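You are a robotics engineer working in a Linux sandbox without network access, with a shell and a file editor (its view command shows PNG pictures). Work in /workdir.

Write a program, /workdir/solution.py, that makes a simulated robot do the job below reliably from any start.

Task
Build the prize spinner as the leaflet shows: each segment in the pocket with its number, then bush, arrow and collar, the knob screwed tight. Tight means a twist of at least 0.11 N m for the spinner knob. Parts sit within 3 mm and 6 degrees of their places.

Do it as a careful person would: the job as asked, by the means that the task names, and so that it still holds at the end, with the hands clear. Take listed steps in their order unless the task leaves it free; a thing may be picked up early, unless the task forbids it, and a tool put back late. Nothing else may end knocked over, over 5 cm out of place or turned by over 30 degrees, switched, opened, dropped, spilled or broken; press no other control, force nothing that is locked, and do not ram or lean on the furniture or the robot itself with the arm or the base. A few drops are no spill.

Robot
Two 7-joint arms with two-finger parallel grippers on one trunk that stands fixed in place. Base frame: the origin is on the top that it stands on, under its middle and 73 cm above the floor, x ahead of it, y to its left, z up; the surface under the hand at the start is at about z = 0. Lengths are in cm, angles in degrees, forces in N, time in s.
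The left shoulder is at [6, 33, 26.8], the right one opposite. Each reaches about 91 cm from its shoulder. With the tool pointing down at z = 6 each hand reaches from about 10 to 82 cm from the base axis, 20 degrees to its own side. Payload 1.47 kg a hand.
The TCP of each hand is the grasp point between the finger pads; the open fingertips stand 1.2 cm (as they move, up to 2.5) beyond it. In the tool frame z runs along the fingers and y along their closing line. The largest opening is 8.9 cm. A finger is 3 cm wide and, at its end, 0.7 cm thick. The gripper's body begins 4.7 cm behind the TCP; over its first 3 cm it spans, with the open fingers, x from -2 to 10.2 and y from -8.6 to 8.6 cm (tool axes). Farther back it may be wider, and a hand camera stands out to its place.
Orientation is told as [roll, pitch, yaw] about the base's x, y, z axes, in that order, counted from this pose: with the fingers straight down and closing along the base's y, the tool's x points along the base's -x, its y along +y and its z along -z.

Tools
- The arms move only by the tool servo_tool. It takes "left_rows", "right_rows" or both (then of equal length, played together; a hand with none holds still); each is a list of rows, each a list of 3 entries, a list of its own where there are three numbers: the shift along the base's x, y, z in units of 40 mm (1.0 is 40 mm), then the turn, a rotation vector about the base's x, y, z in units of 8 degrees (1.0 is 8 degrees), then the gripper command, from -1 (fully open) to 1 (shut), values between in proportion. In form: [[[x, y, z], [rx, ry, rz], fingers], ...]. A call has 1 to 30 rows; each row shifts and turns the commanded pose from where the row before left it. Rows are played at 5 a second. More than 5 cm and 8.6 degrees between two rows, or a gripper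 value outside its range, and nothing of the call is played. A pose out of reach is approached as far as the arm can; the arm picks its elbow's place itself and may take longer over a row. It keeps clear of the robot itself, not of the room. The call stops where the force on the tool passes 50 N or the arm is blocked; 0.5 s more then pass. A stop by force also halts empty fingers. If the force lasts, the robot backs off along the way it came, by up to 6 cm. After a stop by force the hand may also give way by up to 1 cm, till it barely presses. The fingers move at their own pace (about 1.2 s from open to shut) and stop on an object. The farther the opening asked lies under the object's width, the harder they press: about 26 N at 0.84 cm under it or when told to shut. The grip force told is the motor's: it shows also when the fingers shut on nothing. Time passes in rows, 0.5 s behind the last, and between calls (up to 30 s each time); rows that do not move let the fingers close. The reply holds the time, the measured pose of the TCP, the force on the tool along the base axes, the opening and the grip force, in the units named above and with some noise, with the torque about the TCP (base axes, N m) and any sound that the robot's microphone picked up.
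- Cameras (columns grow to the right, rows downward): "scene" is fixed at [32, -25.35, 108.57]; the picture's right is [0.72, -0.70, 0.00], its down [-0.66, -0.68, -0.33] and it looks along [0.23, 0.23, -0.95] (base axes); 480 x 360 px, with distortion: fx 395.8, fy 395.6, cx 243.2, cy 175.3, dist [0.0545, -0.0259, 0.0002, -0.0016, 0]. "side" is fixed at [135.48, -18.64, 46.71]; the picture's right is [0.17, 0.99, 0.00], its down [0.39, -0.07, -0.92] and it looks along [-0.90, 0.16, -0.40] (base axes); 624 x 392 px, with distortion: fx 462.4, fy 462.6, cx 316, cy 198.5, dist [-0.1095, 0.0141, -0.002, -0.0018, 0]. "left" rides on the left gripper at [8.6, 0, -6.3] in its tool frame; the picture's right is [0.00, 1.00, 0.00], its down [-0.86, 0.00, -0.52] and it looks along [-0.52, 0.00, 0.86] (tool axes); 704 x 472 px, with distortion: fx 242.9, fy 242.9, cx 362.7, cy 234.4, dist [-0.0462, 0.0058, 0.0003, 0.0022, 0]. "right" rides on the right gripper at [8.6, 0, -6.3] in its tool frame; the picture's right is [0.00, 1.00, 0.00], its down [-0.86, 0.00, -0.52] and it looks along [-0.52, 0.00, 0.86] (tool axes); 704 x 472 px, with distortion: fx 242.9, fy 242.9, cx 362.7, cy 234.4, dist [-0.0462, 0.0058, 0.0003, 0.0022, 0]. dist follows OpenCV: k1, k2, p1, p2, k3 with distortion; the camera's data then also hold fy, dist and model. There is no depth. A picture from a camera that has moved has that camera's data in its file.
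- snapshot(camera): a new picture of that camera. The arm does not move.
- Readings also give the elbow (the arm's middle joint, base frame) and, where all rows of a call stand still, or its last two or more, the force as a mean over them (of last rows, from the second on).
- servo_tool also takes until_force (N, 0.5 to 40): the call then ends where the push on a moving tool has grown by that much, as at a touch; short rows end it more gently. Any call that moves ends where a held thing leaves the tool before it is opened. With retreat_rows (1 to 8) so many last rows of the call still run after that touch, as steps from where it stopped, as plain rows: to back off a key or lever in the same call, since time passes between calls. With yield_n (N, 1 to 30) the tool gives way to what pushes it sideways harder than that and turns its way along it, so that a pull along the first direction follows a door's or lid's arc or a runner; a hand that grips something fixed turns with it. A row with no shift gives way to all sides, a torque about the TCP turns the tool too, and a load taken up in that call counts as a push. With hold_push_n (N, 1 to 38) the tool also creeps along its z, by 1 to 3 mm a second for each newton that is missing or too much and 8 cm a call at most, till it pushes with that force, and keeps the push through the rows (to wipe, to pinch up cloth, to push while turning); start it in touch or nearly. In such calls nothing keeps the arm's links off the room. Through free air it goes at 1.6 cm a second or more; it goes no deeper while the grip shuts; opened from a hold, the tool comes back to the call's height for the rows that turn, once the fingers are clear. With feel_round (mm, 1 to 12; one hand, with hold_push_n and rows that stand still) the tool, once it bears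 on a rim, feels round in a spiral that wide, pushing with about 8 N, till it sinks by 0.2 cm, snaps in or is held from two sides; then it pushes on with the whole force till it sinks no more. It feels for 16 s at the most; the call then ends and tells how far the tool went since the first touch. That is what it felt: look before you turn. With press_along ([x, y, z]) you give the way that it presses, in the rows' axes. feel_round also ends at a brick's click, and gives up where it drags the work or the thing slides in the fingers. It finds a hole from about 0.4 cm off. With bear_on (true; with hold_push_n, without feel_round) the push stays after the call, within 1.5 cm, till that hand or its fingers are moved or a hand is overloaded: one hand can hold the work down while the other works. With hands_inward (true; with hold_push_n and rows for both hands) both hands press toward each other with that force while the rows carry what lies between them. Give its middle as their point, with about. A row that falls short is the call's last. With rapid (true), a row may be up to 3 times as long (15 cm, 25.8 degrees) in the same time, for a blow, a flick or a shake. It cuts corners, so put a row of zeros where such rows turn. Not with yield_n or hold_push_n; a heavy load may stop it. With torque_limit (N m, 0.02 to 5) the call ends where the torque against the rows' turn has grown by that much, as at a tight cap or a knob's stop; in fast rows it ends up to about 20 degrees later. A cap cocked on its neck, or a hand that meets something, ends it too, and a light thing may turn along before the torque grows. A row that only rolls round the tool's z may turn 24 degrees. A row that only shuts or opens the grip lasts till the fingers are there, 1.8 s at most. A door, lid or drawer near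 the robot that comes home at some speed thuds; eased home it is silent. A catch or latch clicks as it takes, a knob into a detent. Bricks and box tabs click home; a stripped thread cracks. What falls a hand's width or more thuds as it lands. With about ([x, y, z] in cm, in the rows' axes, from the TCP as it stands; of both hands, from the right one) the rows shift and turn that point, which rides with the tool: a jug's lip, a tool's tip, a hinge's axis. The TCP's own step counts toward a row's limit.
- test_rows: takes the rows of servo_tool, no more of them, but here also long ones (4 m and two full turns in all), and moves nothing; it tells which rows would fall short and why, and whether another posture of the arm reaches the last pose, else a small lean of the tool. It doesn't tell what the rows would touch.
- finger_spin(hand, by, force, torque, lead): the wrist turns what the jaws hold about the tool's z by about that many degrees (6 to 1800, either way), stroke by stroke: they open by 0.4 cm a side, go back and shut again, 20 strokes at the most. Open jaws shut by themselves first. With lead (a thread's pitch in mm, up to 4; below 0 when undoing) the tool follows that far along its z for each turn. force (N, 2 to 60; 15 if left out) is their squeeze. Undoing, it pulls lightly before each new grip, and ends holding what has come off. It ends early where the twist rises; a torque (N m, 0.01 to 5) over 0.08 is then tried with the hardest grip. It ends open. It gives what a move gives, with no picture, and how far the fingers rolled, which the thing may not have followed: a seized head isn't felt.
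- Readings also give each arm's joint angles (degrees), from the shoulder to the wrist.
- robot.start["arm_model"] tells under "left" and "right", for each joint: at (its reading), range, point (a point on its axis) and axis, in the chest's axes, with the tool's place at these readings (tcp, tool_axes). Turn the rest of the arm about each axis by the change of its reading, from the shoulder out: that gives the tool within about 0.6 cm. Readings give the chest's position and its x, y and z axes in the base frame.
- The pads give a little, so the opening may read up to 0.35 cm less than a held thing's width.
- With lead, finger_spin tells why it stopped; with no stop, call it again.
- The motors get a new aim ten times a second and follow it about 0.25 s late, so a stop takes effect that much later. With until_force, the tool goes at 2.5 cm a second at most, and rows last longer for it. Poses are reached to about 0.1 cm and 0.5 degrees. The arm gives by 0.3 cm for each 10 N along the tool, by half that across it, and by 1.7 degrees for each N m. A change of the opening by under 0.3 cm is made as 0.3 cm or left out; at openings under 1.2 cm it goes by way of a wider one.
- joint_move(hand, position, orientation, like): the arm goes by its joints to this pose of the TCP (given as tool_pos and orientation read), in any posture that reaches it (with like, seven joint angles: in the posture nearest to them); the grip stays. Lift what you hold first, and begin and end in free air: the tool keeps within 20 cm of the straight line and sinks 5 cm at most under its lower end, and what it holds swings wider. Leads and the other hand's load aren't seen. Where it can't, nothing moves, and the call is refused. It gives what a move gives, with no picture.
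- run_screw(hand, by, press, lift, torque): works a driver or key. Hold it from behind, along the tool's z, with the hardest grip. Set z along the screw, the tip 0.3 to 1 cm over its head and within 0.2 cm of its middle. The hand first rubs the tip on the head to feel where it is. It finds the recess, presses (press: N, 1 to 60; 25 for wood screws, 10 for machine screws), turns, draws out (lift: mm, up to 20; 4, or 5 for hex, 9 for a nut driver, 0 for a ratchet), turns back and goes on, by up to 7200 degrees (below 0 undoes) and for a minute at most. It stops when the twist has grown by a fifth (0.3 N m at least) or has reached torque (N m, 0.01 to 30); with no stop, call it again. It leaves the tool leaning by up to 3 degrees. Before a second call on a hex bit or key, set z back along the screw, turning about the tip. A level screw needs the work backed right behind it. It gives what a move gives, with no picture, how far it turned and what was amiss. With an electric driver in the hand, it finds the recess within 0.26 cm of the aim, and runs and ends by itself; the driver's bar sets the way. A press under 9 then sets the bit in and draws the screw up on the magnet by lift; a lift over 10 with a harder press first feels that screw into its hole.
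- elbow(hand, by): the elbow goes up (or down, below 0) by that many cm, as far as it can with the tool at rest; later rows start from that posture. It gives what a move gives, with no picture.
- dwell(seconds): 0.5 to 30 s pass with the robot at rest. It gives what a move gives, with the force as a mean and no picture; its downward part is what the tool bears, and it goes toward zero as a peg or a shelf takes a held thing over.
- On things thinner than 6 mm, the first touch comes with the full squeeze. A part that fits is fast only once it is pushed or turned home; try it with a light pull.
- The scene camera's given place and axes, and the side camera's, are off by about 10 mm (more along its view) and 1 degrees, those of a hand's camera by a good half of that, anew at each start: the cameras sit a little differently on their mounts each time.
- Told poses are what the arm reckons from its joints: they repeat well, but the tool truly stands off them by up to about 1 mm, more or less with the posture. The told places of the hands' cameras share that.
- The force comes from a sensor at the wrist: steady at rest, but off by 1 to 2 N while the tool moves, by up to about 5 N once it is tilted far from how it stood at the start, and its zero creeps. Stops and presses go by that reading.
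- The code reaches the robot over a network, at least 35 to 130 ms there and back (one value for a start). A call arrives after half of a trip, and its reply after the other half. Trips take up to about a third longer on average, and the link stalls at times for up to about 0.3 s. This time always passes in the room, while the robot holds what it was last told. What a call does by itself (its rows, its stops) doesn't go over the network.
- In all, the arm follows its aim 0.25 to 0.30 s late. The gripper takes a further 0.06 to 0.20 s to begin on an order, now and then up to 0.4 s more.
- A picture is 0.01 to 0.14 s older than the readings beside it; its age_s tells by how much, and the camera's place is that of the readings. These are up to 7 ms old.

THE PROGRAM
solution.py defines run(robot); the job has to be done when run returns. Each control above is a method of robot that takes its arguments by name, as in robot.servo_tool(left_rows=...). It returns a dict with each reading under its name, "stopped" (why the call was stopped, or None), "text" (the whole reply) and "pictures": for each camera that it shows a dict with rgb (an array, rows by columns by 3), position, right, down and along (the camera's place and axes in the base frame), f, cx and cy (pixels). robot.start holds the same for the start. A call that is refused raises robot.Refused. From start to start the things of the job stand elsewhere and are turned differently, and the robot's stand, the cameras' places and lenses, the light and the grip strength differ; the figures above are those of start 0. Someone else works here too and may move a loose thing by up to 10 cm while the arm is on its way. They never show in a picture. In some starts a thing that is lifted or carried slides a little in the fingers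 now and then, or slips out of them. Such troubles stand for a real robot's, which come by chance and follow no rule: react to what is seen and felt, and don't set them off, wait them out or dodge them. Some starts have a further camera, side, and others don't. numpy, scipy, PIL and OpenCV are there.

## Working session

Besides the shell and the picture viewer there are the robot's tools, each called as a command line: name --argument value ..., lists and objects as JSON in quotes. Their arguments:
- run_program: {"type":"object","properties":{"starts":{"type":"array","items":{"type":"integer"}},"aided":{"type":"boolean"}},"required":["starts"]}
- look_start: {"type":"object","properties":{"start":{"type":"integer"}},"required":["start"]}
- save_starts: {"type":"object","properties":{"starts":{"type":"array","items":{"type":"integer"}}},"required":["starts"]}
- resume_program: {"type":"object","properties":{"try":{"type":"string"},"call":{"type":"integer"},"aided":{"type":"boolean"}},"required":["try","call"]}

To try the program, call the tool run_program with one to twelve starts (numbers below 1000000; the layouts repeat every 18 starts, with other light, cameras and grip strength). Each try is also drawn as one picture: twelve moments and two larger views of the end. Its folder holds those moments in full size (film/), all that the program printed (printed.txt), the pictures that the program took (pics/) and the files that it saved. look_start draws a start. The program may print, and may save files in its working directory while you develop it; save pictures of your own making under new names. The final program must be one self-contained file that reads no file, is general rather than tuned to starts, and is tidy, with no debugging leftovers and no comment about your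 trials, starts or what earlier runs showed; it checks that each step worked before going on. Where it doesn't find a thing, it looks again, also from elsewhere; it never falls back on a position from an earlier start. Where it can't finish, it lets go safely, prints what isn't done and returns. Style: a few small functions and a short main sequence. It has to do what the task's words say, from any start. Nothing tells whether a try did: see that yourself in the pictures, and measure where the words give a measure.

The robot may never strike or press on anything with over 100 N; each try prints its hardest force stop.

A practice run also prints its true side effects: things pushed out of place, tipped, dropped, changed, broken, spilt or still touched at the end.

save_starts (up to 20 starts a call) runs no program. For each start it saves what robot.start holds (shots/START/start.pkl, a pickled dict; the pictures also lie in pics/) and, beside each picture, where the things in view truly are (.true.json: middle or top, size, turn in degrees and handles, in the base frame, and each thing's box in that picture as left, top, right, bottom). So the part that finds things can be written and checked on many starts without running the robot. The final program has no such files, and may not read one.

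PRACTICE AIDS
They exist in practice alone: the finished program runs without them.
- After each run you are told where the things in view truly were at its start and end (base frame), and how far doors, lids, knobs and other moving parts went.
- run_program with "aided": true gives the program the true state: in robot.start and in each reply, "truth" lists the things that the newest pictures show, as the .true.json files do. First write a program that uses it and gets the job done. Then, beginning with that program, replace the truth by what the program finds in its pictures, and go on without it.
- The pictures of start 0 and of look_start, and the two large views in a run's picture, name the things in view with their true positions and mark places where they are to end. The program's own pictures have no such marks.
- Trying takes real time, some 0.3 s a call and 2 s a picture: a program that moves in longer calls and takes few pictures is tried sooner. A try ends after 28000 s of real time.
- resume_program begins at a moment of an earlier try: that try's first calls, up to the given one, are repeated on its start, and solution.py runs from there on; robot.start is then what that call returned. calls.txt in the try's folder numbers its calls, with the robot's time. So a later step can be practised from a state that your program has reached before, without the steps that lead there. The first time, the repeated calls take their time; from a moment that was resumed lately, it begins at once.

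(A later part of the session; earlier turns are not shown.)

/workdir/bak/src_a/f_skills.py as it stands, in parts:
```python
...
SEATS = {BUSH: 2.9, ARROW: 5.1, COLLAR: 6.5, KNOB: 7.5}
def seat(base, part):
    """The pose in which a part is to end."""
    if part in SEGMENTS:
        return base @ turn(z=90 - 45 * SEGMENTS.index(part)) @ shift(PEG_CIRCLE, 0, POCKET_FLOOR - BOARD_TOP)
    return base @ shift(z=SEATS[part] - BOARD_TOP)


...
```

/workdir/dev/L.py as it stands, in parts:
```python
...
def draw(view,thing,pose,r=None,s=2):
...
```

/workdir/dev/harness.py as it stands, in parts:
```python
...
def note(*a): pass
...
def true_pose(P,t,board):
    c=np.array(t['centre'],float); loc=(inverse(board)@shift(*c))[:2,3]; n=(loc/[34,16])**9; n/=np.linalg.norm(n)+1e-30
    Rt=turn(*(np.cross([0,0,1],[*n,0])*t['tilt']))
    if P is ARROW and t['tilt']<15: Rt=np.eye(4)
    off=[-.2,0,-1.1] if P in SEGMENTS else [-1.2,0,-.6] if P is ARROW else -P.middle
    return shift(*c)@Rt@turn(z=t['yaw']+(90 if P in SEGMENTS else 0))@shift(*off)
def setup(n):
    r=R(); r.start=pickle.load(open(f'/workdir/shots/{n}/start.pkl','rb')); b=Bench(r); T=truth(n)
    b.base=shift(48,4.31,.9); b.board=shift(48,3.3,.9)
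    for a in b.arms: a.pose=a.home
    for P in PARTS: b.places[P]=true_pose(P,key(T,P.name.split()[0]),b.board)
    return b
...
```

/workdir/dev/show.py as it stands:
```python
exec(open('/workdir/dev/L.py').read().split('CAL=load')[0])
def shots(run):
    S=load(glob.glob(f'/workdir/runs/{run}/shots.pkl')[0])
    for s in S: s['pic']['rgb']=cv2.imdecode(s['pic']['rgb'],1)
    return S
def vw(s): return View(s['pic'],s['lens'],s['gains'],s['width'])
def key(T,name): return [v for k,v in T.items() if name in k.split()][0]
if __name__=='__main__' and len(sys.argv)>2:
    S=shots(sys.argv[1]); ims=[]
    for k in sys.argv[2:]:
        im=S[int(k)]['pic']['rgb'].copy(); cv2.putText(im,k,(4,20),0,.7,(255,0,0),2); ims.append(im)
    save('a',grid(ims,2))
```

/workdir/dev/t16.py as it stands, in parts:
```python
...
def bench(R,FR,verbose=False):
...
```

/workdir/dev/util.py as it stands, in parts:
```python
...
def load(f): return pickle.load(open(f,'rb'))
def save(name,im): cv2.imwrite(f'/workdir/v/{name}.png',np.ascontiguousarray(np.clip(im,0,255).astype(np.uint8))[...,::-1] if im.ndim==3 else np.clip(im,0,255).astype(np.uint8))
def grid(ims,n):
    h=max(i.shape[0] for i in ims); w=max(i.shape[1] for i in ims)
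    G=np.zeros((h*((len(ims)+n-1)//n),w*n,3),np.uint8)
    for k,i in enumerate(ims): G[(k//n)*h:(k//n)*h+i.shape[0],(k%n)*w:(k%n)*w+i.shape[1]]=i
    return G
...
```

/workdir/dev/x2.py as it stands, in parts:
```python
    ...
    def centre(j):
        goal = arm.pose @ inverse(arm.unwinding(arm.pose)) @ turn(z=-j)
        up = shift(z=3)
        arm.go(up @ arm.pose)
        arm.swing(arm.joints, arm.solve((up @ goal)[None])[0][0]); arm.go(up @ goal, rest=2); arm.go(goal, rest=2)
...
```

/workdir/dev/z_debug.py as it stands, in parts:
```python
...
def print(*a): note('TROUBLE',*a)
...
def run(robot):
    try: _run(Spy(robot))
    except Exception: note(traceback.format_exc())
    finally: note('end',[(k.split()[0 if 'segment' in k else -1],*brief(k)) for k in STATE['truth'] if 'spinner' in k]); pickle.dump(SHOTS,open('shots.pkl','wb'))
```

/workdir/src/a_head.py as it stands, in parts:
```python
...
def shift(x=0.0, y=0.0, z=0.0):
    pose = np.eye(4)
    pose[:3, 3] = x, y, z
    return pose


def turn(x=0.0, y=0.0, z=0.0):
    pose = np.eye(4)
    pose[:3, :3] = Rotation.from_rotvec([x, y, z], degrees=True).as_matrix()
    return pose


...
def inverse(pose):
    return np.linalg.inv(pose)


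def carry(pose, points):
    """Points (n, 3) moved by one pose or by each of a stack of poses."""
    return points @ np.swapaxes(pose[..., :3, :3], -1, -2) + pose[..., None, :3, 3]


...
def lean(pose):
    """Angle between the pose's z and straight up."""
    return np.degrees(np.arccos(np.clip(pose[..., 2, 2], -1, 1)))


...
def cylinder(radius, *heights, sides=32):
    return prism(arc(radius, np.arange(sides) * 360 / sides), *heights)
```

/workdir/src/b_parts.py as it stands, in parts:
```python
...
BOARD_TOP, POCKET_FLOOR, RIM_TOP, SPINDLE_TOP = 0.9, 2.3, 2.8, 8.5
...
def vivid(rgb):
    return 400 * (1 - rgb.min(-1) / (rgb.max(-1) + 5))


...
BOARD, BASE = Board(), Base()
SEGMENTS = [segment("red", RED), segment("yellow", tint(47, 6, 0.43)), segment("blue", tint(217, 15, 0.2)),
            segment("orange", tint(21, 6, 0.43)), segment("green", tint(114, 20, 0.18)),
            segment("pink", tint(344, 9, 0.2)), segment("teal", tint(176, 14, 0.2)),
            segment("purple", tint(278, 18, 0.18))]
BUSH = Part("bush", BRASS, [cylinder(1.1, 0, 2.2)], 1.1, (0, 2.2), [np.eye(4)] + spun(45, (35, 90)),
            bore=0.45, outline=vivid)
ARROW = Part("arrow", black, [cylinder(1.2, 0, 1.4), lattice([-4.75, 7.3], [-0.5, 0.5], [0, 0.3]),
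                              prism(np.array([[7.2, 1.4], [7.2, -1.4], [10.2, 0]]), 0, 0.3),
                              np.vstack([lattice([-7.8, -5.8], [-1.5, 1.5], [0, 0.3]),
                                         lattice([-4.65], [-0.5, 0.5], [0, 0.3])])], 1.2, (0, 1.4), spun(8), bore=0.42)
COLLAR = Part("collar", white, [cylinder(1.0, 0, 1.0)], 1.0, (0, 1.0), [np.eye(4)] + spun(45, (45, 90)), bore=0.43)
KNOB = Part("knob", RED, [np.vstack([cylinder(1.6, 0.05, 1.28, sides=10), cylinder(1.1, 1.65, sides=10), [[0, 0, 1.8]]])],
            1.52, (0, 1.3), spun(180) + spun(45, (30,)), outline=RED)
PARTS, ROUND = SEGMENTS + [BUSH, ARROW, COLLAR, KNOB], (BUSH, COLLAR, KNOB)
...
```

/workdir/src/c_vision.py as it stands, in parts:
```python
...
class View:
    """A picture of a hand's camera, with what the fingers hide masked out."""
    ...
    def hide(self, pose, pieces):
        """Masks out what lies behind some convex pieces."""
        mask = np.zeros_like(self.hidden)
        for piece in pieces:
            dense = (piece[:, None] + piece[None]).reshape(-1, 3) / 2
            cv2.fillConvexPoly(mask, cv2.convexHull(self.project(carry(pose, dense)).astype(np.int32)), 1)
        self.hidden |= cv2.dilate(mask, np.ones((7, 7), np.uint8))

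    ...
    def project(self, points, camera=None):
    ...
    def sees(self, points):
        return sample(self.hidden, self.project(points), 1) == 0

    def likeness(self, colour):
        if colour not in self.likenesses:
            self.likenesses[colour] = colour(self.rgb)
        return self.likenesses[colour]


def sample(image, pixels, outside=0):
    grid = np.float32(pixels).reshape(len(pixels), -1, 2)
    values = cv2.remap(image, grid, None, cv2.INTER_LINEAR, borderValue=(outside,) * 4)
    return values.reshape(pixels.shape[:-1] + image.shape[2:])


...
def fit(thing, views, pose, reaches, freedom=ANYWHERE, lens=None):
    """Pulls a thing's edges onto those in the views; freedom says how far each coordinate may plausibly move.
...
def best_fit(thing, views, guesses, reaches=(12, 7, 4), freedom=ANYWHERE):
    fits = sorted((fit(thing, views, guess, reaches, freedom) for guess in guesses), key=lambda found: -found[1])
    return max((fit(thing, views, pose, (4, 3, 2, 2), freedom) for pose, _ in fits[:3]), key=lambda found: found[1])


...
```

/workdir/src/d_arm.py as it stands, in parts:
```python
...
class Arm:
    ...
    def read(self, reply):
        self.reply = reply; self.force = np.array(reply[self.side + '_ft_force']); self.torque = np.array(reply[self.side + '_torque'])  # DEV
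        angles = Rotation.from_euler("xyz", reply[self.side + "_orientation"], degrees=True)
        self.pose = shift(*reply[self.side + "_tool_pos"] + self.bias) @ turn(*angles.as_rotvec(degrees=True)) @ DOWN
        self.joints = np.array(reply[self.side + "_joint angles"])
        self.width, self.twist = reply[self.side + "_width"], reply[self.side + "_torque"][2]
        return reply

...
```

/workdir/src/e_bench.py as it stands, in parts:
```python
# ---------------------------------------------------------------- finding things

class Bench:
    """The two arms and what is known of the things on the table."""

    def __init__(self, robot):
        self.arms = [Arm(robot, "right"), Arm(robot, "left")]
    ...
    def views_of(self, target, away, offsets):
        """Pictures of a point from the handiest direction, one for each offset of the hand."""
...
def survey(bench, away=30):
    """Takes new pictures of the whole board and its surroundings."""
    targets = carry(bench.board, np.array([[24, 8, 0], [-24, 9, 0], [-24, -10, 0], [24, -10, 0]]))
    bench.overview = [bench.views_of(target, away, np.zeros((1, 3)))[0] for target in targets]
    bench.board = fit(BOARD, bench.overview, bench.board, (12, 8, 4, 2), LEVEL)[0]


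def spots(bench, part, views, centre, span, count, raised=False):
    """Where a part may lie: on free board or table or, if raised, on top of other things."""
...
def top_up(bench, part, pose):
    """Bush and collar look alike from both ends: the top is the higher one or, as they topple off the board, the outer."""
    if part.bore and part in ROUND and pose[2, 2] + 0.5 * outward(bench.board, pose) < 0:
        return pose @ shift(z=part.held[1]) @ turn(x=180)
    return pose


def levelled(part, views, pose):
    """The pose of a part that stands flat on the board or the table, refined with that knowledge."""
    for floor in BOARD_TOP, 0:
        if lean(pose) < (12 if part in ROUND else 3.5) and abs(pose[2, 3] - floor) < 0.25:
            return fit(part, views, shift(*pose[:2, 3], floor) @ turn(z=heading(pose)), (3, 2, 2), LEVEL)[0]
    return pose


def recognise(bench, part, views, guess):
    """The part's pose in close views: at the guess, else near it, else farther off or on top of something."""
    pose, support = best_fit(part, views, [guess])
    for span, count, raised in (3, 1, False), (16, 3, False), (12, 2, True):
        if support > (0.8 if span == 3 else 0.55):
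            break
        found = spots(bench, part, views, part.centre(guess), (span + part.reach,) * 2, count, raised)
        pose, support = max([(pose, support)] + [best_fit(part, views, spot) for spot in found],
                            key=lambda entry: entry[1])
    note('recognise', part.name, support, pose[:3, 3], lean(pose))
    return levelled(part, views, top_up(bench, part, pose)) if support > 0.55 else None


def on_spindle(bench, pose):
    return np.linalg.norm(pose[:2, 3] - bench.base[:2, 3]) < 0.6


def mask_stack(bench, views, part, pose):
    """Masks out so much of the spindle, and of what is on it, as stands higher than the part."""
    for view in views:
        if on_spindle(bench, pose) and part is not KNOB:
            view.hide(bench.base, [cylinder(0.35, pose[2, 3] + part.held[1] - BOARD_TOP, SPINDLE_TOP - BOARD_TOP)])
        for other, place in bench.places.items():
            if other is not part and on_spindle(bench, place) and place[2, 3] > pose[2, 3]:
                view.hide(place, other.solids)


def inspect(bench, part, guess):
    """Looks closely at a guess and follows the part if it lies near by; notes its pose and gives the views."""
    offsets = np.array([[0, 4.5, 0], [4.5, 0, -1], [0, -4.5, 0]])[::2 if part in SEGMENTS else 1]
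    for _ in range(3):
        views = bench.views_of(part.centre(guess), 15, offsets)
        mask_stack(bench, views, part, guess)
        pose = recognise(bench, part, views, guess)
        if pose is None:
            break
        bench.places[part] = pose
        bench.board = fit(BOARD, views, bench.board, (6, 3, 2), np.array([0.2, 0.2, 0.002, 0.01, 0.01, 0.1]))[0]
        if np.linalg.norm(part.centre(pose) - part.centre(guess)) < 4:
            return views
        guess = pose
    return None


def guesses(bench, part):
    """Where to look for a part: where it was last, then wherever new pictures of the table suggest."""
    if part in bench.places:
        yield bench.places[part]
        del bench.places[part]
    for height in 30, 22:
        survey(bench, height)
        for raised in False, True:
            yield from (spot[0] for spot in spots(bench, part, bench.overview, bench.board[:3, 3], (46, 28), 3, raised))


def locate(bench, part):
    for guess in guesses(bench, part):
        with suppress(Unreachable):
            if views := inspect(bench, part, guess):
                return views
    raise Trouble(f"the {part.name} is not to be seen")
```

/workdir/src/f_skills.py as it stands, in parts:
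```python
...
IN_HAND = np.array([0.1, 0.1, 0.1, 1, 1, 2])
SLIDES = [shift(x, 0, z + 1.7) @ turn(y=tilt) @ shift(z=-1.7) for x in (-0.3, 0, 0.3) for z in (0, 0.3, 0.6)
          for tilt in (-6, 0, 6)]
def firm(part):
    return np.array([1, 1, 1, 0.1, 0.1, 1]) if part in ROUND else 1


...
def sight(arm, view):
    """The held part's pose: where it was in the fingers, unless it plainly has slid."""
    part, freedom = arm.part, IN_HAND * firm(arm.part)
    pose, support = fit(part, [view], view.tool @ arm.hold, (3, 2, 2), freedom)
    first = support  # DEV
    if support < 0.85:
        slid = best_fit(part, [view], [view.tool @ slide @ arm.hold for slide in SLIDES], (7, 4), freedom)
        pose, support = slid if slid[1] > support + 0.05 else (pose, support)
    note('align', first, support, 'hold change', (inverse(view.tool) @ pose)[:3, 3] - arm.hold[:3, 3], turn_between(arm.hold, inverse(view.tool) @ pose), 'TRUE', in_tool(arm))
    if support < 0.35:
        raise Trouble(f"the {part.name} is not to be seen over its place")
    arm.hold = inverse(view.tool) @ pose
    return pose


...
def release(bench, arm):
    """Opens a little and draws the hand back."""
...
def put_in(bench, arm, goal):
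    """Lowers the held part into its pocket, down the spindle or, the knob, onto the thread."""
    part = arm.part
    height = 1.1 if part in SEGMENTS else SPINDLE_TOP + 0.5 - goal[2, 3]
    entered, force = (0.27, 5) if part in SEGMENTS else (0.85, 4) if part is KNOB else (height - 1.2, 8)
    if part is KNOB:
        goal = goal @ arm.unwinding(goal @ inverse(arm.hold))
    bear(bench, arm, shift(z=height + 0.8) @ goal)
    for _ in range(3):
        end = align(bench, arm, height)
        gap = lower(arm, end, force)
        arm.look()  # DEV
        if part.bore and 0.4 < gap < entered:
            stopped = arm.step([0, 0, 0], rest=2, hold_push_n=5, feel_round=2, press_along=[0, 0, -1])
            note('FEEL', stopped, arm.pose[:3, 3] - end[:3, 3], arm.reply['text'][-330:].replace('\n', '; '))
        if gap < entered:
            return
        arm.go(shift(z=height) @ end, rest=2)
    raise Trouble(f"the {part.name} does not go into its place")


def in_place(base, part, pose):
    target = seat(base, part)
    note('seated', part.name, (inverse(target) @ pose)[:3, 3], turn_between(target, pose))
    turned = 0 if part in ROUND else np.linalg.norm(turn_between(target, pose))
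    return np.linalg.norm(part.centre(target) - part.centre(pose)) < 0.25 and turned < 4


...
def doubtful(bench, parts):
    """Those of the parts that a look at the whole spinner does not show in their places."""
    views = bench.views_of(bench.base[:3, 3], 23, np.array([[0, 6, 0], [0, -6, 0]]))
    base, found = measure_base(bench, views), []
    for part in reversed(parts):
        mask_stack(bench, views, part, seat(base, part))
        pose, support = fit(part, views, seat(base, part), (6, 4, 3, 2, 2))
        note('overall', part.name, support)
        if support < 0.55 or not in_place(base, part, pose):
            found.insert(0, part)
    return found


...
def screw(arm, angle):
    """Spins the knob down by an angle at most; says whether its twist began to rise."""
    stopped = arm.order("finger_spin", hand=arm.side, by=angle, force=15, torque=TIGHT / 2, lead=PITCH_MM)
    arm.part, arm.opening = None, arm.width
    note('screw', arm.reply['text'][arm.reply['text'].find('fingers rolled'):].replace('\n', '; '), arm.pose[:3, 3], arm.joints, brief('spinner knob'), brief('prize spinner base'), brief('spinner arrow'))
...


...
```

View /workdir/v/a.png

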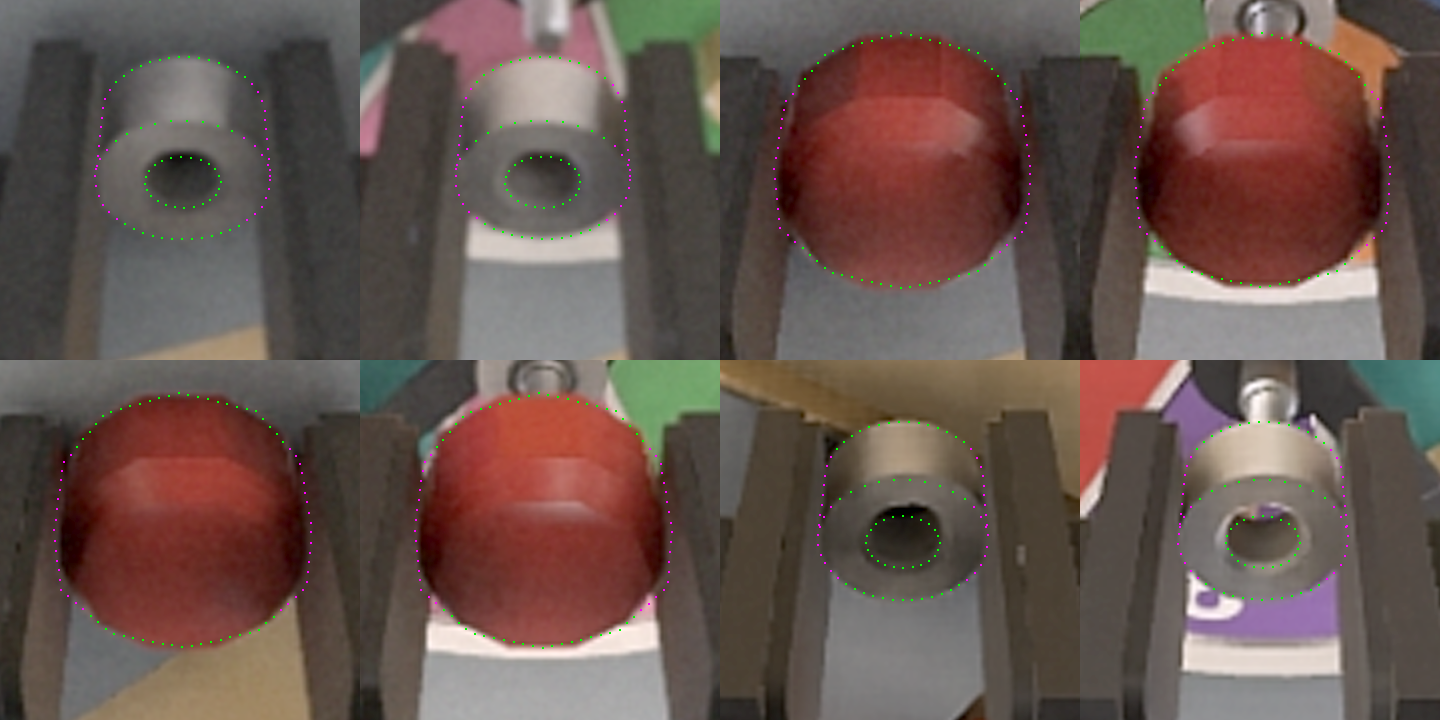

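```bash
cd /workdir; sed -n '/plan arrow/,/plan collar/p' runs/019_start37/log.txt | cut -c1-170 | head -24; grep -h -A3 "plan arrow" runs/0[12]*/log.txt | grep -E "picked|align" | awk '{print $4,$5,$6}' | tr '\n' ';'; cat > dev/t19.py <<'E'
exec(open('/workdir/dev/show.py').read().split("if __name__")[0])
ims=[]
S=shots('019_start37'); P=ARROW
for kk in 128,129:
    v=vw(S[kk]); t=key(S[kk]['truth'],P.name)
    p=shift(*t['centre'])@turn(z=t['yaw'])@shift(-1.2,0,-.7)
    q,s=fit(P,[v],p,(6,3,2,2),np.array([.1,.1,.1,1,1,2])); print(kk,s,(inverse(v.tool)@q)[:3,3]); 
    ims.append(draw(v,P,q,r=170,s=2))
save('a',grid(ims,2))
E
python3 dev/t19.py
```

```text
[557s #441 p127] plan arrow right True tilt 0 [ 0.  -0.   2.7] [47.89  4.41  5.1 ] 0.0
[562s #445 p128] pre 0.78 [ 0.01 -0.01 -0.01]
[566s #449 p129] picked 2.41 0.75 [-0.04  0.    2.69] [-0.  -0.   2.7] [-0.2  -0.55  0.1 ] TRUE ([1.2, 0.1, 2.0], 0)
[570s #453 p130] align 0.38 0.58 hold change [-0.14  0.01 -0.06] [ 0.07 -2.97 -2.95] TRUE ([1.2, 0.1, 1.9], 1)
[570s #453 p130]    base 0.92 [47.92  4.4   0.95] [-0.07  0.24  0.05]
[570s #453 p130]    miss [ 0.17 -0.05] [-0.2  -2.83 -2.91]
[572s #455 p131] align 0.91 0.91 hold change [ 0.11 -0.   -0.04] [ 0.04  3.11 -0.64] TRUE ([1.2, -0.0, 1.8], 2)
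[572s #455 p131]    base 0.92 [47.93  4.42  0.93] [-0.06  0.24  0.06]
[572s #455 p131]    miss [-0.08 -0.01] [-0.12  2.15 -1.89]
[573s #457 p132] align 0.91 0.91 hold change [ 0.  0. -0.] [-0.03  0.05 -0.01] TRUE ([1.2, 0.1, 1.8], 1)
[573s #457 p132]    base 0.91 [47.93  4.41  0.94] [-0.06  0.22  0.05]
[573s #457 p132]    miss [-0.07  0.  ] [ 0.02  1.04 -0.4 ]
[575s #459 p133] align 0.91 0.91 hold change [-0. -0.  0.] [0.   0.01 0.01] TRUE ([1.2, 0.1, 1.9], 0)
[575s #459 p133]    base 0.91 [47.93  4.43  0.92] [-0.07  0.2   0.05]
[575s #459 p133]    miss [ 0.01 -0.01] [ 0.22  0.15 -0.18]
[580s #460 p133] lower -0.03 [-0.2 -0.1  0.5] [ 0.02 -0.02  0.01] False
[581s #461 p133] lower -0.04 [-1.2 -1.2  3.8] [0.01 0.03 0.02] False
[593s #472 p137] recognise arrow 0.85 [47.95  4.41  5.07] 0.46
[593s #472 p137]    base 0.87 [47.95  4.39  0.93] [-0.21  0.1   0.02]
[593s #472 p137] seated arrow [-0.   -0.   -0.06] [-0.23 -0.22  0.27]
[604s #481 p140] recognise collar 0.89 [17.31 10.26  0.86] 0.38
[604s #481 p140] plan collar right True tilt 0 [0.   0.   2.71] [47.95  4.39  6.5 ] 0.0
picked 2.4 0.89;align 0.91 hold;picked 2.4 0.71;align 0.89 hold;picked 2.4 0.88;align 0.88 0.88;picked 2.4 0.91;align 0.92 0.92;picked 2.4 0.74;align 0.88 0.88;picked 2.41 0.75;align 0.38 0.58;picked 2.39 0.73;align 0.89 0.89;picked 2.41 0.96;align 0.92 0.92;picked 2.4 0.95;align 0.91 0.91;picked 2.39 0.75;align 0.28 0.95;picked 2.39 0.78;align 0.9 0.9;128 0.7287693074079151 [-0.12  0.    2.76]
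129 0.8990936226590337 [-0.07  0.01  2.59]
```

```bash
cd /workdir; cat > dev/t20.py <<'E'
exec(open('/workdir/dev/show.py').read().split("if __name__")[0])
import re,pickle
cases=[]
for f in sorted(glob.glob('/workdir/runs/01[3459]*/log.txt')+glob.glob('/workdir/runs/021*/log.txt')):
    run=f.split('/')[3]; S=None
    for l in open(f):
        m=re.search(r'p(\d+)\] recognise (bush|collar|knob) (\S+) \[(.*?)\] (\S+)',l)
        if not m: continue
        S=S or shots(run); n=int(m[1]); P={'bush':BUSH,'collar':COLLAR,'knob':KNOB}[m[2]]
        pos=np.array(m[4].split(),float); ln=float(m[5]); sh=S[n-3:n]
        cases.append(dict(run=run,n=n,name=m[2],pos=pos,lean=ln,support=float(m[3]),shots=sh,truth=key(sh[-1]['truth'],m[2])))
pickle.dump(cases,open('/workdir/dev/round_cases.pkl','wb')); print(len(cases))
E
python3 dev/t20.py; cat > dev/t21.py <<'E'
exec(open('/workdir/dev/show.py').read().split("if __name__")[0])
for c in load('/workdir/dev/round_cases.pkl'):
    P={'bush':BUSH,'collar':COLLAR,'knob':KNOB}[c['name']]; V=[vw(s) for s in c['shots']]
    ok=np.linalg.norm(c['pos']-c['truth']['centre'])<2
    if c['pos'][2]>2.6 and ok: continue
    G=[shift(*c['pos'])@turn(z=y)@turn(y=c['lean']) for y in (range(0,360,20) if c['lean']>8 else [0])]
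    p,s=best_fit(P,V,G,(4,3)); ce=P.centre(p)
    pts=carry(p,P.middle+0.6*(P.pieces[0]-P.middle))
    vals=np.concatenate([sample(v.rgb,v.project(pts))[v.sees(pts)] for v in V])[None]
    lk=np.concatenate([sample(v.likeness(P.colour),v.project(pts))[v.sees(pts)] for v in V]); vv=vivid(vals)[0]
    print(c['run'][4:],c['n'],c['name'],'TRUE ' if ok else 'false',c['support'],round(s,2),ce,round(lean(p)),'like',np.percentile(lk,[15,50,85]).round(),'vivid',np.percentile(vv,[50,85]).round())
E
python3 dev/t21.py | sort -k3,4 -s
```

```text
122
start36 90 bush TRUE  0.91 0.91 [12.33 -7.05  0.88] 91 like [211. 230. 246.] vivid [300. 314.]
start36 95 bush TRUE  0.86 0.87 [24.19 -1.38  1.83] 90 like [224. 237. 246.] vivid [294. 308.]
start36 100 bush TRUE  0.83 0.83 [37.17 -8.01  1.96] 1 like [  0. 236. 248.] vivid [278. 295.]
start40 98 bush TRUE  0.82 0.81 [ 21.99 -10.79   1.94] 0 like [  0. 231. 246.] vivid [274. 309.]
start49 94 bush TRUE  0.91 0.92 [ 27.11 -15.2    0.97] 90 like [213. 234. 245.] vivid [278. 299.]
start51 106 bush TRUE  0.81 0.8 [26.21  5.18  1.96] 0 like [ 62. 222. 244.] vivid [273. 293.]
start37 109 bush TRUE  0.9 0.91 [ 23.74 -15.21   0.94] 91 like [156. 240. 249.] vivid [268. 287.]
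start37 114 bush TRUE  0.81 0.81 [25.07 -1.42  1.98] 1 like [136. 237. 249.] vivid [272. 291.]
start49 94 bush TRUE  0.91 0.9 [ 27.1  -15.19   1.02] 90 like [208. 232. 242.] vivid [280. 300.]
start49 99 bush TRUE  0.81 0.81 [36.92 -7.76  1.99] 1 like [134. 226. 243.] vivid [276. 294.]
start56 94 bush TRUE  0.76 0.76 [ 23.66 -12.61   1.98] 1 like [  0. 212. 245.] vivid [268. 306.]
start59 96 bush TRUE  0.81 0.81 [31.89 -7.75  1.94] 1 like [196. 240. 251.] vivid [279. 294.]
start60 92 bush TRUE  0.83 0.83 [27.12 -5.1   1.96] 1 like [  1. 230. 248.] vivid [273. 294.]
start61 98 bush TRUE  0.92 0.93 [ 24.88 -15.21   0.83] 90 like [162. 234. 241.] vivid [280. 297.]
start61 103 bush TRUE  0.83 0.83 [25.33 -1.51  1.91] 0 like [157. 228. 244.] vivid [278. 300.]
start36 125 collar TRUE  0.81 0.8 [ 25.01 -12.61   1.34] 5 like [131. 169. 209.] vivid [47. 52.]
start36 130 collar TRUE  0.84 0.84 [29.18 -7.57  1.29] 4 like [106. 148. 177.] vivid [47. 53.]
start36 135 collar TRUE  0.74 0.74 [29.17 -7.46  1.3 ] 4 like [130. 182. 211.] vivid [42. 57.]
start36 140 collar TRUE  0.75 0.75 [29.32 -7.51  1.26] 5 like [130. 194. 221.] vivid [43. 57.]
start36 144 collar TRUE  0.85 0.85 [29.38 -7.49  1.31] 3 like [115. 156. 198.] vivid [47. 51.]
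start40 121 collar TRUE  0.88 0.89 [ 17.18 -12.5    1.34] 0 like [155. 196. 210.] vivid [52. 63.]
start51 142 collar TRUE  0.78 0.76 [ 25.8  -14.09   0.99] 85 like [166. 201. 239.] vivid [49. 68.]
start51 147 collar TRUE  0.8 0.81 [36.85 -7.47  1.34] 3 like [141. 212. 238.] vivid [43. 54.]
start37 140 collar TRUE  0.89 0.88 [17.31 10.26  1.36] 0 like [135. 177. 219.] vivid [39. 48.]
start49 120 collar TRUE  0.91 0.9 [ 15.13 -11.54   1.31] 1 like [118. 158. 218.] vivid [61. 69.]
start49 125 collar TRUE  0.9 0.89 [29.02 -7.64  1.31] 2 like [122. 179. 209.] vivid [52. 56.]
start56 118 collar TRUE  0.87 0.87 [26.65 -5.21  1.32] 2 like [135. 186. 220.] vivid [45. 62.]
start59 118 collar TRUE  0.88 0.89 [21.52 -8.25  1.32] 1 like [125. 176. 182.] vivid [42. 50.]
start60 116 collar TRUE  0.88 0.88 [ 28.92 -12.18   1.35] 2 like [113. 163. 223.] vivid [40. 81.]
start61 134 collar TRUE  0.91 0.9 [25.84 -7.64  1.3 ] 2 like [130. 171. 201.] vivid [48. 53.]
start51 132 collar false 0.57 0.58 [ 79.53 -11.51   1.3 ] 99 like [108. 221. 245.] vivid [43. 58.]
start51 135 collar false 0.53 0.52 [ 71.3  -11.26   0.89] 48 like [115. 187. 217.] vivid [47. 57.]
start59 128 collar false 0.57 0.57 [44.97 -7.55  2.18] 42 like [152. 170. 193.] vivid [49. 53.]
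start59 131 collar false 0.83 0.81 [57.74 -2.75  1.45] 108 like [209. 210. 212.] vivid [43. 44.]
start59 134 collar false 0.63 0.7 [ 71.53 -11.46   0.73] 40 like [142. 191. 204.] vivid [37. 41.]
start59 141 collar false 0.56 0.57 [ 70.83 -11.4    0.24] 73 like [121. 179. 197.] vivid [46. 57.]
start59 144 collar false 0.55 0.6 [ 79.41 -11.35   1.39] 63 like [ 99. 193. 206.] vivid [37. 63.]
start59 147 collar false 0.53 0.5 [ 76.67 -11.38   0.55] 87 like [148. 177. 204.] vivid [39. 47.]
start59 150 collar false 0.67 0.67 [41.67 10.54  2.71] 39 like [192. 222. 238.] vivid [32. 38.]
start59 153 collar false 0.68 0.71 [55.78 12.1   3.82] 54 like [176. 214. 225.] vivid [48. 68.]
start59 156 collar false 0.6 0.59 [41.45 13.63  3.12] 48 like [167. 184. 209.] vivid [46. 52.]
start59 159 collar false 0.66 0.6 [37.01  4.11  2.99] 32 like [ 87. 158. 192.] vivid [ 51. 120.]
start59 162 collar false 0.59 0.56 [46.14 16.47  2.26] 41 like [157. 208. 217.] vivid [47. 85.]
start59 165 collar false 0.63 0.63 [41.8  10.6   2.83] 42 like [180. 210. 228.] vivid [34. 45.]
start59 168 collar false 0.58 0.58 [39.66 12.73  2.54] 30 like [102. 157. 194.] vivid [ 59. 102.]
start59 171 collar false 0.56 0.57 [37.74  9.95  2.58] 66 like [176. 194. 213.] vivid [51. 53.]
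start59 175 collar false 0.58 0.57 [39.98 12.99  2.46] 65 like [177. 191. 196.] vivid [52. 55.]
start59 179 collar false 0.69 0.71 [55.17 13.01  3.34] 50 like [152. 185. 202.] vivid [55. 74.]
start59 182 collar false 0.73 0.74 [59.04  2.74  4.32] 74 like [183. 198. 204.] vivid [40. 44.]
start59 185 collar false 0.55 0.55 [45.39 16.75  1.77] 132 like [ 72. 179. 199.] vivid [ 60. 239.]
start59 192 collar false 0.75 0.71 [37.8   4.69  3.56] 33 like [101. 157. 216.] vivid [ 50. 108.]
start59 195 collar false 0.61 0.61 [46.04 16.2   2.54] 43 like [166. 210. 239.] vivid [44. 79.]
start59 198 collar false 0.6 0.66 [35.51  3.9   1.97] 38 like [174. 195. 212.] vivid [45. 49.]
start59 201 collar false 0.56 0.56 [ 76.19 -11.38   0.23] 106 like [144. 181. 196.] vivid [43. 50.]
start59 205 collar false 0.55 0.55 [ 76.31 -11.37   0.2 ] 94 like [152. 184. 204.] vivid [38. 49.]
start59 209 collar false 0.55 0.57 [ 76.3  -11.4    0.16] 94 like [160. 198. 213.] vivid [37. 47.]
start59 213 collar false 0.57 0.59 [ 76.32 -11.57   0.7 ] 93 like [154. 185. 205.] vivid [38. 48.]
start59 217 collar false 0.57 0.56 [ 76.32 -11.6    0.69] 88 like [152. 189. 207.] vivid [38. 46.]
start59 221 collar false 0.55 0.53 [ 76.3  -11.38   0.15] 94 like [148. 179. 198.] vivid [38. 48.]
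start59 228 collar false 0.75 0.69 [36.83  4.13  2.87] 31 like [ 90. 164. 215.] vivid [ 51. 104.]
start59 231 collar false 0.61 0.58 [45.96 16.43  2.29] 40 like [159. 203. 221.] vivid [47. 86.]
start59 234 collar false 0.61 0.62 [41.84 10.63  2.87] 42 like [170. 208. 221.] vivid [35. 47.]
start59 237 collar false 0.56 0.54 [ 79.43 -11.5    0.52] 84 like [105. 189. 224.] vivid [40. 55.]
start59 241 collar false 0.52 0.51 [ 79.47 -11.37   0.69] 90 like [ 96. 175. 213.] vivid [42. 60.]
start59 248 collar false 0.77 0.68 [37.58  4.55  3.41] 32 like [ 85. 165. 218.] vivid [ 51. 101.]
start59 251 collar false 0.58 0.58 [53.67 15.29  2.14] 44 like [118. 207. 219.] vivid [ 50. 160.]
start59 254 collar false 0.63 0.65 [41.64 10.51  2.71] 38 like [204. 218. 230.] vivid [33. 38.]
start59 257 collar false 0.58 0.56 [ 76.17 -11.4    0.14] 104 like [150. 185. 209.] vivid [39. 47.]
start59 261 collar false 0.55 0.55 [ 76.31 -11.41   0.2 ] 93 like [162. 197. 223.] vivid [36. 46.]
start59 265 collar false 0.56 0.59 [ 76.31 -11.4    0.2 ] 94 like [166. 212. 233.] vivid [34. 46.]
start36 155 knob TRUE  0.87 0.88 [19.32 -8.67  1.76] 3 like [255. 255. 255.] vivid [297. 311.]
start40 134 knob TRUE  0.55 0.55 [  5.82 -11.05   0.73] 3 like [  1. 254. 255.] vivid [281. 306.]
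start40 137 knob TRUE  0.9 0.9 [  5.93 -11.11   0.76] 0 like [254. 255. 255.] vivid [297. 305.]
start40 142 knob TRUE  0.95 0.81 [31.09 -1.78  1.71] 2 like [254. 255. 255.] vivid [295. 304.]
start51 158 knob TRUE  0.82 0.8 [ 21.22 -10.27   1.84] 2 like [254. 255. 255.] vivid [286. 299.]
start37 151 knob TRUE  0.82 0.82 [13.47 -8.34  1.54] 29 like [233. 253. 255.] vivid [287. 301.]
start37 156 knob TRUE  0.92 0.92 [31.04 -1.81  1.7 ] 2 like [254. 255. 255.] vivid [290. 300.]
start49 135 knob TRUE  0.91 0.91 [21.37 -8.04  1.73] 3 like [254. 255. 255.] vivid [289. 304.]
start56 129 knob TRUE  0.88 0.88 [ 16.09 -12.4    1.69] 2 like [253. 255. 255.] vivid [295. 302.]
start56 134 knob TRUE  0.92 0.92 [27.06 -7.7   1.74] 0 like [253. 255. 255.] vivid [292. 301.]
start60 127 knob TRUE  0.89 0.88 [ 15.44 -12.56   1.7 ] 1 like [254. 255. 255.] vivid [295. 306.]
start60 132 knob TRUE  0.93 0.92 [27.2  -7.75  1.7 ] 3 like [254. 255. 255.] vivid [292. 304.]
start61 147 knob TRUE  0.88 0.88 [16.55 -9.02  1.68] 3 like [254. 255. 255.] vivid [292. 301.]
```

```bash
cd /workdir; python3 - <<'E'
def sub(path, old, new):
    s=open(path).read(); assert s.count(old)==1,(path,old,s.count(old)); open(path,'w').write(s.replace(old,new))
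p='src/e_bench.py'
s=open(p).read()
a=s.index('def recognise('); 
s=s[:a]+'''def on_spindle(bench, pose):
    return np.linalg.norm(pose[:2, 3] - bench.base[:2, 3]) < 0.6


def merit(bench, part, pose, support):
    """A fit's support, marked down for the small parts, which numerals, the rim or a label may mimic."""
    if part not in ROUND or on_spindle(bench, pose):
        return support
    centre = part.centre(pose)
    on_board = (np.abs(carry(inverse(bench.board), centre[None])[0, :2]) < [33.4, 15.4]).all()
    on_base = np.linalg.norm(centre[:2] - bench.base[:2, 3]) < 12.2
    return (support - 0.12 - 0.1 * on_base) * (centre[2] > (RIM_TOP if on_base else BOARD_TOP * on_board) + 0.2)


def recognise(bench, part, views, guess):
    """The part's pose in close views, and its merit: at the guess, else near it, farther off or on top of something."""
    def best(fits):
        return max(((pose, merit(bench, part, pose, support)) for pose, support in fits), key=lambda entry: entry[1])

    found = best([fit(part, views, guess, (3, 3, 2, 2)), best_fit(part, views, [guess])])
    for span, count, raised, enough in (3, 1, False, 0.75), (16, 3, False, SURE), (12, 3, True, SURE):
        if found[1] < enough:
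            others = spots(bench, part, views, part.centre(guess), (span + part.reach,) * 2, count, raised)
            found = max([found] + [best([best_fit(part, views, spot)]) for spot in others], key=lambda entry: entry[1])
    note('recognise', part.name, found[1], found[0][:3, 3], lean(found[0]))
    return levelled(part, views, top_up(bench, part, found[0])), found[1]


def mask_stack(bench, views, part, pose):
    """Masks out so much of the spindle, and of what is on it, as stands higher than the part."""
    for view in views:
        if on_spindle(bench, pose) and part is not KNOB:
            view.hide(bench.base, [cylinder(0.35, pose[2, 3] + part.held[1] - BOARD_TOP, SPINDLE_TOP - BOARD_TOP)])
        for other, place in bench.places.items():
            if other is not part and on_spindle(bench, place) and place[2, 3] > pose[2, 3]:
                view.hide(place, other.solids)


def inspect(bench, part, guess):
    """Looks closely at a guess and follows the part if it lies near by; notes its pose and gives the views."""
    offsets = np.array([[0, 4.5, 0], [4.5, 0, -1], [0, -4.5, 0]])[::2 if part in SEGMENTS else 1]
    for _ in range(3):
        views = bench.views_of(part.centre(guess), 15, offsets)
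        mask_stack(bench, views, part, guess)
        pose, worth = recognise(bench, part, views, guess)
        near = np.linalg.norm(part.centre(pose) - part.centre(guess)) < 4
        if worth < (SURE if near else SURE - 0.15):
            break
        if near:
            bench.places[part] = pose
            bench.board = fit(BOARD, views, bench.board, (6, 3, 2), np.array([0.2, 0.2, 0.002, 0.01, 0.01, 0.1]))[0]
            return views
        guess = pose
    return None


def guesses(bench, part):
    """Where to look for a part: where it was last, in its seat, then wherever new pictures of the table suggest."""
    if part in bench.places:
        yield bench.places[part]
        del bench.places[part]
    yield seat(bench.base, part)
    for height in 30, 22:
        survey(bench, height)
        for raised in False, True:
            yield from (spot[0] for spot in spots(bench, part, bench.overview, bench.board[:3, 3], (46, 28), 3, raised))


'''+s[s.index('def locate('):]
s=s.replace('''finding things

class Bench''','''finding things

SURE = 0.55


class Bench''')
open(p,'w').write(s)
p='src/f_skills.py'
sub(p,'''    part, freedom = arm.part, IN_HAND * firm(arm.part)
    pose, support = fit(part, [view], view.tool @ arm.hold, (3, 2, 2), freedom)
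    first = support  # DEV
    if support < 0.85:
        slid = best_fit(part, [view], [view.tool @ slide @ arm.hold for slide in SLIDES], (7, 4), freedom)
        pose, support = slid if slid[1] > support + 0.05 else (pose, support)
''','''    part, freedom = arm.part, IN_HAND * firm(arm.part)
    pose, support = fit(part, [view], view.tool @ arm.hold, (3, 2, 2), freedom)
    first = support  # DEV
    twists, doubt = ([0], 0.2) if part in ROUND else ([-5, 0, 5], 0.05)
    if support < 0.9 - doubt:
        slid = best_fit(part, [view], [view.tool @ slide @ arm.hold @ turn(z=twist) for slide in SLIDES for twist in twists],
                        (7, 4), freedom)
        pose, support = slid if slid[1] > support + doubt else (pose, support)
''')
sub(p,'''    if part is KNOB:
        screw(arm, 360)
    release(bench, arm)
''','''    if part is KNOB:
        screw(arm, 360)
    release(bench, arm)
    if part is not KNOB:
        bench.places[part] = goal
''')
sub(p,'if support < 0.55 or not in_place','if support < SURE or not in_place')
E
cat > dev/t22.py <<'E'
exec(open('/workdir/dev/harness.py').read().split("if __name__")[0])
def vw(s): return View(s['pic'],s['lens'],s['gains'],s['width'])
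res=[]
for c in load('/workdir/dev/round_cases.pkl'):
    P={'bush':BUSH,'collar':COLLAR,'knob':KNOB}[c['name']]; V=[vw(s) for s in c['shots']]
    T=c['shots'][-1]['truth']; b=setup(0); bt=T['prize spinner base']; b.base=shift(bt['centre'][0]-.05,bt['centre'][1]+.5,.9)
    for Q in PARTS:
        t=key(T,Q.name.split()[0]); b.places[Q]=true_pose(Q,t,b.board)
    tc=np.array(c['truth']['centre']); ok=np.linalg.norm(c['pos']-tc)<2
    guess=(seat(b.base,P) if abs(tc[2]-P.centre(seat(b.base,P))[2])<.1 and tc[2]>3 else b.places[P]) if ok else shift(*c['pos'])
    mask_stack(b,V,P,guess); p,w=recognise(b,P,V,guess); e=np.linalg.norm(P.centre(p)-tc)
    res.append((c['name'],'spindle' if ok and tc[2]>3 else 'true' if e<1 else 'false',w,e,c['run'],c['n'],P.centre(p),lean(p)))
import itertools
for k,g in itertools.groupby(sorted(res,key=lambda r:r[:3]),lambda r:r[:2]):
    g=list(g); print(k,' '.join(f'{r[2]:.2f}'+(f'/{r[3]:.2f}' if k[1]=='spindle' else '') for r in g))
for r in res:
    if r[1]=='false' and r[2]>.5: print(r)
E
python3 dev/t22.py
```

```text
('bush', 'spindle') 0.55/0.09 0.68/0.07 0.86/0.09 0.87/0.15 0.87/0.14 0.88/0.14 0.89/0.10 0.89/0.17 0.90/0.15 0.90/0.11 0.91/0.09 0.93/0.06
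('bush', 'true') 0.64 0.69 0.69 0.69 0.69 0.70 0.71 0.71 0.71 0.75 0.77 0.78 0.78 0.80 0.80
('collar', 'false') 0.00 0.00 0.00 0.00 0.00 0.00 0.00 0.00 0.00 0.00 0.00 0.00 0.00 0.00 0.33 0.36 0.38 0.39 0.39 0.44 0.45 0.45 0.46 0.46 0.46 0.46 0.46 0.46 0.47 0.48 0.51 0.53 0.54 0.55 0.58 0.58 0.60 0.62 0.66 0.69
('collar', 'spindle') 0.86/0.12 0.87/0.08 0.89/0.09 0.90/0.13 0.90/0.12 0.92/0.06 0.92/0.08 0.93/0.13
('collar', 'true') 0.63 0.63 0.64 0.69 0.69 0.72 0.73 0.75 0.76 0.77 0.77 0.77 0.78 0.78 0.78
('knob', 'spindle') 0.62/0.21 0.64/0.18 0.66/0.22 0.72/0.18 0.73/0.21 0.74/0.17 0.75/0.20 0.76/0.18 0.78/0.20 0.78/0.22 0.79/0.16 0.80/0.21 0.81/0.17 0.82/0.20 0.82/0.27 0.82/0.15 0.86/0.21 0.89/0.24 0.89/0.22
('knob', 'true') 0.43 0.70 0.76 0.76 0.76 0.76 0.76 0.78 0.79 0.79 0.80 0.80 0.81
('collar', 'false', np.float64(0.5761706000037389), np.float64(10.989564557816474), '021_start59', 131, array([56.4, -2.4,  4.7]), np.float64(72.24947118360326))
('collar', 'false', np.float64(0.5133484054737059), np.float64(10.521184157129907), '021_start59', 153, array([55.1, 11.7,  4.8]), np.float64(57.44761897859903))
('collar', 'false', np.float64(0.5435772951701116), np.float64(13.220403648246943), '021_start59', 156, array([36.2,  7.8,  2.2]), np.float64(33.09508352582684))
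('collar', 'false', np.float64(0.6557974538040108), np.float64(13.585653462705938), '021_start59', 165, array([38.9, -4.4,  1.9]), np.float64(28.260473621524103))
('collar', 'false', np.float64(0.6191711813565086), np.float64(13.588241943026015), '021_start59', 171, array([39.9, -5.2,  1.6]), np.float64(48.040316429883056))
('collar', 'false', np.float64(0.5983458499593698), np.float64(13.179771491880855), '021_start59', 175, array([55.8, 13.8,  2.2]), np.float64(46.95867061360946))
('collar', 'false', np.float64(0.5807786741574237), np.float64(11.428355250175786), '021_start59', 179, array([55.4, 12.4,  3.7]), np.float64(55.48979536140795))
('collar', 'false', np.float64(0.5521287091210485), np.float64(11.019064208381607), '021_start59', 182, array([58.6,  1.9,  5.1]), np.float64(73.07485461185775))
('collar', 'false', np.float64(0.5344006600357493), np.float64(15.04756351786446), '021_start59', 195, array([59.1, 12.7,  1.2]), np.float64(38.140256404729264))
('collar', 'false', np.float64(0.6882750997671192), np.float64(28.322189353695894), '021_start59', 228, array([25.3, 20. ,  0.5]), np.float64(101.70316152701818))
```

```bash
cd /workdir; python3 - <<'E'
p='src/e_bench.py'
s=open(p).read()
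a=s.index('def merit('); b=s.index('def recognise(')
s=s[:a]+'''def merit(bench, part, pose, support):
    """A fit's support; for the small parts, which numerals, rim or label may mimic, less if they do not rest on something."""
    if part not in ROUND or on_spindle(bench, pose):
        return support
    points = carry(pose, part.pieces[0])
    on_board = (np.abs(carry(inverse(bench.board), points)[:, :2]) < [33.7, 15.7]).all(1)
    radii = np.linalg.norm(points[:, :2] - bench.base[:2, 3], axis=1)
    gap = (points[:, 2] - np.where(radii < 12, RIM_TOP, BOARD_TOP * on_board)).min()
    return support - 0.11 - 0.1 * (radii.min() < 12.4) - max(abs(gap) - 0.2, 0) / 2


'''+s[b:]
open(p,'w').write(s)
E
python3 dev/t22.py; grep -h "seated knob" runs/019*/log.txt runs/021*/log.txt | cut -d' ' -f4-
```

```text
('bush', 'spindle') 0.55/0.09 0.69/0.07 0.86/0.09 0.87/0.15 0.87/0.14 0.88/0.14 0.89/0.10 0.89/0.17 0.90/0.15 0.90/0.11 0.91/0.09 0.93/0.06
('bush', 'true') 0.65 0.70 0.70 0.70 0.70 0.71 0.72 0.72 0.72 0.76 0.78 0.78 0.79 0.79 0.79
('collar', 'false') -0.16 -0.13 -0.11 -0.10 -0.09 -0.09 -0.09 -0.08 -0.08 -0.03 -0.03 -0.02 0.01 0.02 0.05 0.07 0.08 0.09 0.11 0.12 0.13 0.14 0.18 0.20 0.21 0.21 0.21 0.23 0.23 0.27 0.30 0.31 0.36 0.36 0.37 0.41 0.42 0.50 0.53 0.57
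('collar', 'spindle') 0.86/0.12 0.87/0.08 0.89/0.09 0.90/0.13 0.90/0.12 0.92/0.06 0.92/0.08 0.93/0.13
('collar', 'true') 0.63 0.64 0.65 0.70 0.70 0.73 0.74 0.76 0.77 0.78 0.78 0.78 0.79 0.79 0.79
('knob', 'spindle') 0.62/0.21 0.64/0.18 0.66/0.22 0.72/0.18 0.73/0.21 0.74/0.17 0.75/0.20 0.76/0.18 0.78/0.20 0.78/0.22 0.79/0.16 0.80/0.21 0.81/0.17 0.82/0.20 0.82/0.27 0.82/0.15 0.86/0.21 0.89/0.24 0.89/0.22
('knob', 'true') 0.44 0.71 0.76 0.77 0.77 0.77 0.77 0.79 0.80 0.80 0.81 0.81 0.82
('collar', 'false', np.float64(0.5250246850303286), np.float64(11.149548674463368), '021_start59', 175, array([39.9, -2.8,  4.1]), np.float64(63.86763217817183))
('collar', 'false', np.float64(0.568924085707201), np.float64(11.428355250175786), '021_start59', 179, array([55.4, 12.4,  3.7]), np.float64(55.48979536140795))
seated knob [-0.04  0.02  0.4 ] [ 1.99 -1.25 39.39]
seated knob [-0.05 -0.01 -0.08] [ 1.21  0.43 46.9 ]
seated knob [-0.04 -0.01  0.43] [  1.13  -0.36 -17.64]
seated knob [-0.02 -0.   -0.07] [ 0.26 -0.93 -6.37]
seated knob [-0.01 -0.01  0.38] [ 2.44  0.25 22.73]
seated knob [-0.02 -0.02  0.08] [ 2.04  0.69 24.86]
seated knob [-0.02 -0.01 -0.12] [ 3.36  0.45 38.21]
seated knob [-0.01 -0.01  0.49] [ 2.61 -0.12 13.2 ]
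seated knob [-0.04 -0.06  0.13] [ 0.19  1.08 14.6 ]
seated knob [-0.03 -0.04 -0.14] [ 1.69  0.85 28.77]
seated knob [-0.05  0.01  0.47] [ 1.2  -0.44 99.39]
seated knob [-0.03  0.01  0.19] [ 0.79 -0.88 99.65]
seated knob [-0.05 -0.   -0.1 ] [  1.25   0.86 109.76]
```

```bash
cd /workdir; python3 - <<'E'
def sub(path, old, new):
    s=open(path).read(); assert s.count(old)==1,(path,old,s.count(old)); open(path,'w').write(s.replace(old,new))
p='src/e_bench.py'
s=open(p).read()
a=s.index('def merit('); b=s.index('def recognise(')
s=s[:a]+'''def merit(bench, part, pose, support):
    """A fit's support, less where a small part would not rest on anything or where white paint may mimic the collar."""
    if part not in ROUND:
        return support
    if on_spindle(bench, pose):
        return (support + 0.08) * (pose[2, 3] > SEATS[part] - 0.35)
    points = carry(pose, part.pieces[0])
    on_board = (np.abs(carry(inverse(bench.board), points)[:, :2]) < [33.7, 15.7]).all(1)
    radii = np.linalg.norm(points[:, :2] - bench.base[:2, 3], axis=1)
    gap = (points[:, 2] - np.where(radii < 12, RIM_TOP, BOARD_TOP * on_board)).min()
    return support - max(abs(gap) - 0.2, 0) / 2 - (part is COLLAR) * (0.24 if radii.min() < 12.4 else 0.1)


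'''+s[b:]
open(p,'w').write(s)
sub('src/f_skills.py','''    return np.linalg.norm(part.centre(target) - part.centre(pose)) < 0.25 and turned < 4''','''    x, y, z = part.centre(pose) - part.centre(target)
    return np.linalg.norm([x, y, max(z, z / 2)]) < 0.25 and turned < 4''')
E
cat > dev/t23.py <<'E'
exec(open('/workdir/dev/harness.py').read().split("if __name__")[0])
import re
def vw(s): return View(s['pic'],s['lens'],s['gains'],s['width'])
for f in sorted(glob.glob('/workdir/runs/019*/log.txt')+glob.glob('/workdir/runs/021*/log.txt')):
    run=f.split('/')[3]; S=load(f.replace('log.txt','shots.pkl')); out=[]
    for l in open(f):
        m=re.search(r'p(\d+)\] seated (bush|arrow|collar)',l)
        if not m: continue
        n=int(m[1]); sh=S[n-3:n]
        if any(s['pic']['rgb'].ndim==3 for s in sh): continue
        for s in sh: s['pic']['rgb']=cv2.imdecode(s['pic']['rgb'],1)
        T=sh[-1]['truth']; b=setup(0); bt=T['prize spinner base']; b.base=shift(bt['centre'][0]-.05,bt['centre'][1]+.5,.9)
        for Q in PARTS: b.places[Q]=true_pose(Q,key(T,Q.name.split()[0]),b.board)
        P0=[p for p in PARTS if p.name==m[2]][0]
        if key(T,'knob')['centre'][2]>5: continue
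        for P in P0,PARTS[PARTS.index(P0)+1]:
            V=[vw(s) for s in sh]; g=seat(b.base,P); mask_stack(b,V,P,g); p,w=recognise(b,P,V,g)
            out.append(f"{P.name}{'' if P is P0 else '(absent)'}:{w:.2f}"+('' if on_spindle(b,p) else f'@{P.centre(p)}'))
    print(run,*out)
E
python3 dev/t23.py
```

```text
019_start37 bush:0.97 arrow(absent):0.23 arrow:0.85 collar(absent):0.45 collar:0.98 knob(absent):0.14
019_start49 bush:0.99 arrow(absent):0.94@[69.4 -7.3  1.6] arrow:0.85 collar(absent):0.50 collar:1.00 knob(absent):0.12
021_start56 bush:0.95 arrow(absent):0.30@[54.5 22.6  2.8] arrow:0.88 collar(absent):0.56 collar:0.95 knob(absent):0.17
021_start59 bush:0.95 arrow(absent):0.25@[ 47.  -11.9  -0.1] arrow:0.87 collar(absent):0.53
021_start60 bush:0.98 arrow(absent):0.95@[69.5 -7.1  1.6] arrow:0.87 collar(absent):0.38 collar:1.01 knob(absent):0.16
021_start61 bush:1.01 arrow(absent):0.21 arrow:0.85 collar(absent):0.45 collar:0.97 knob(absent):0.13
```

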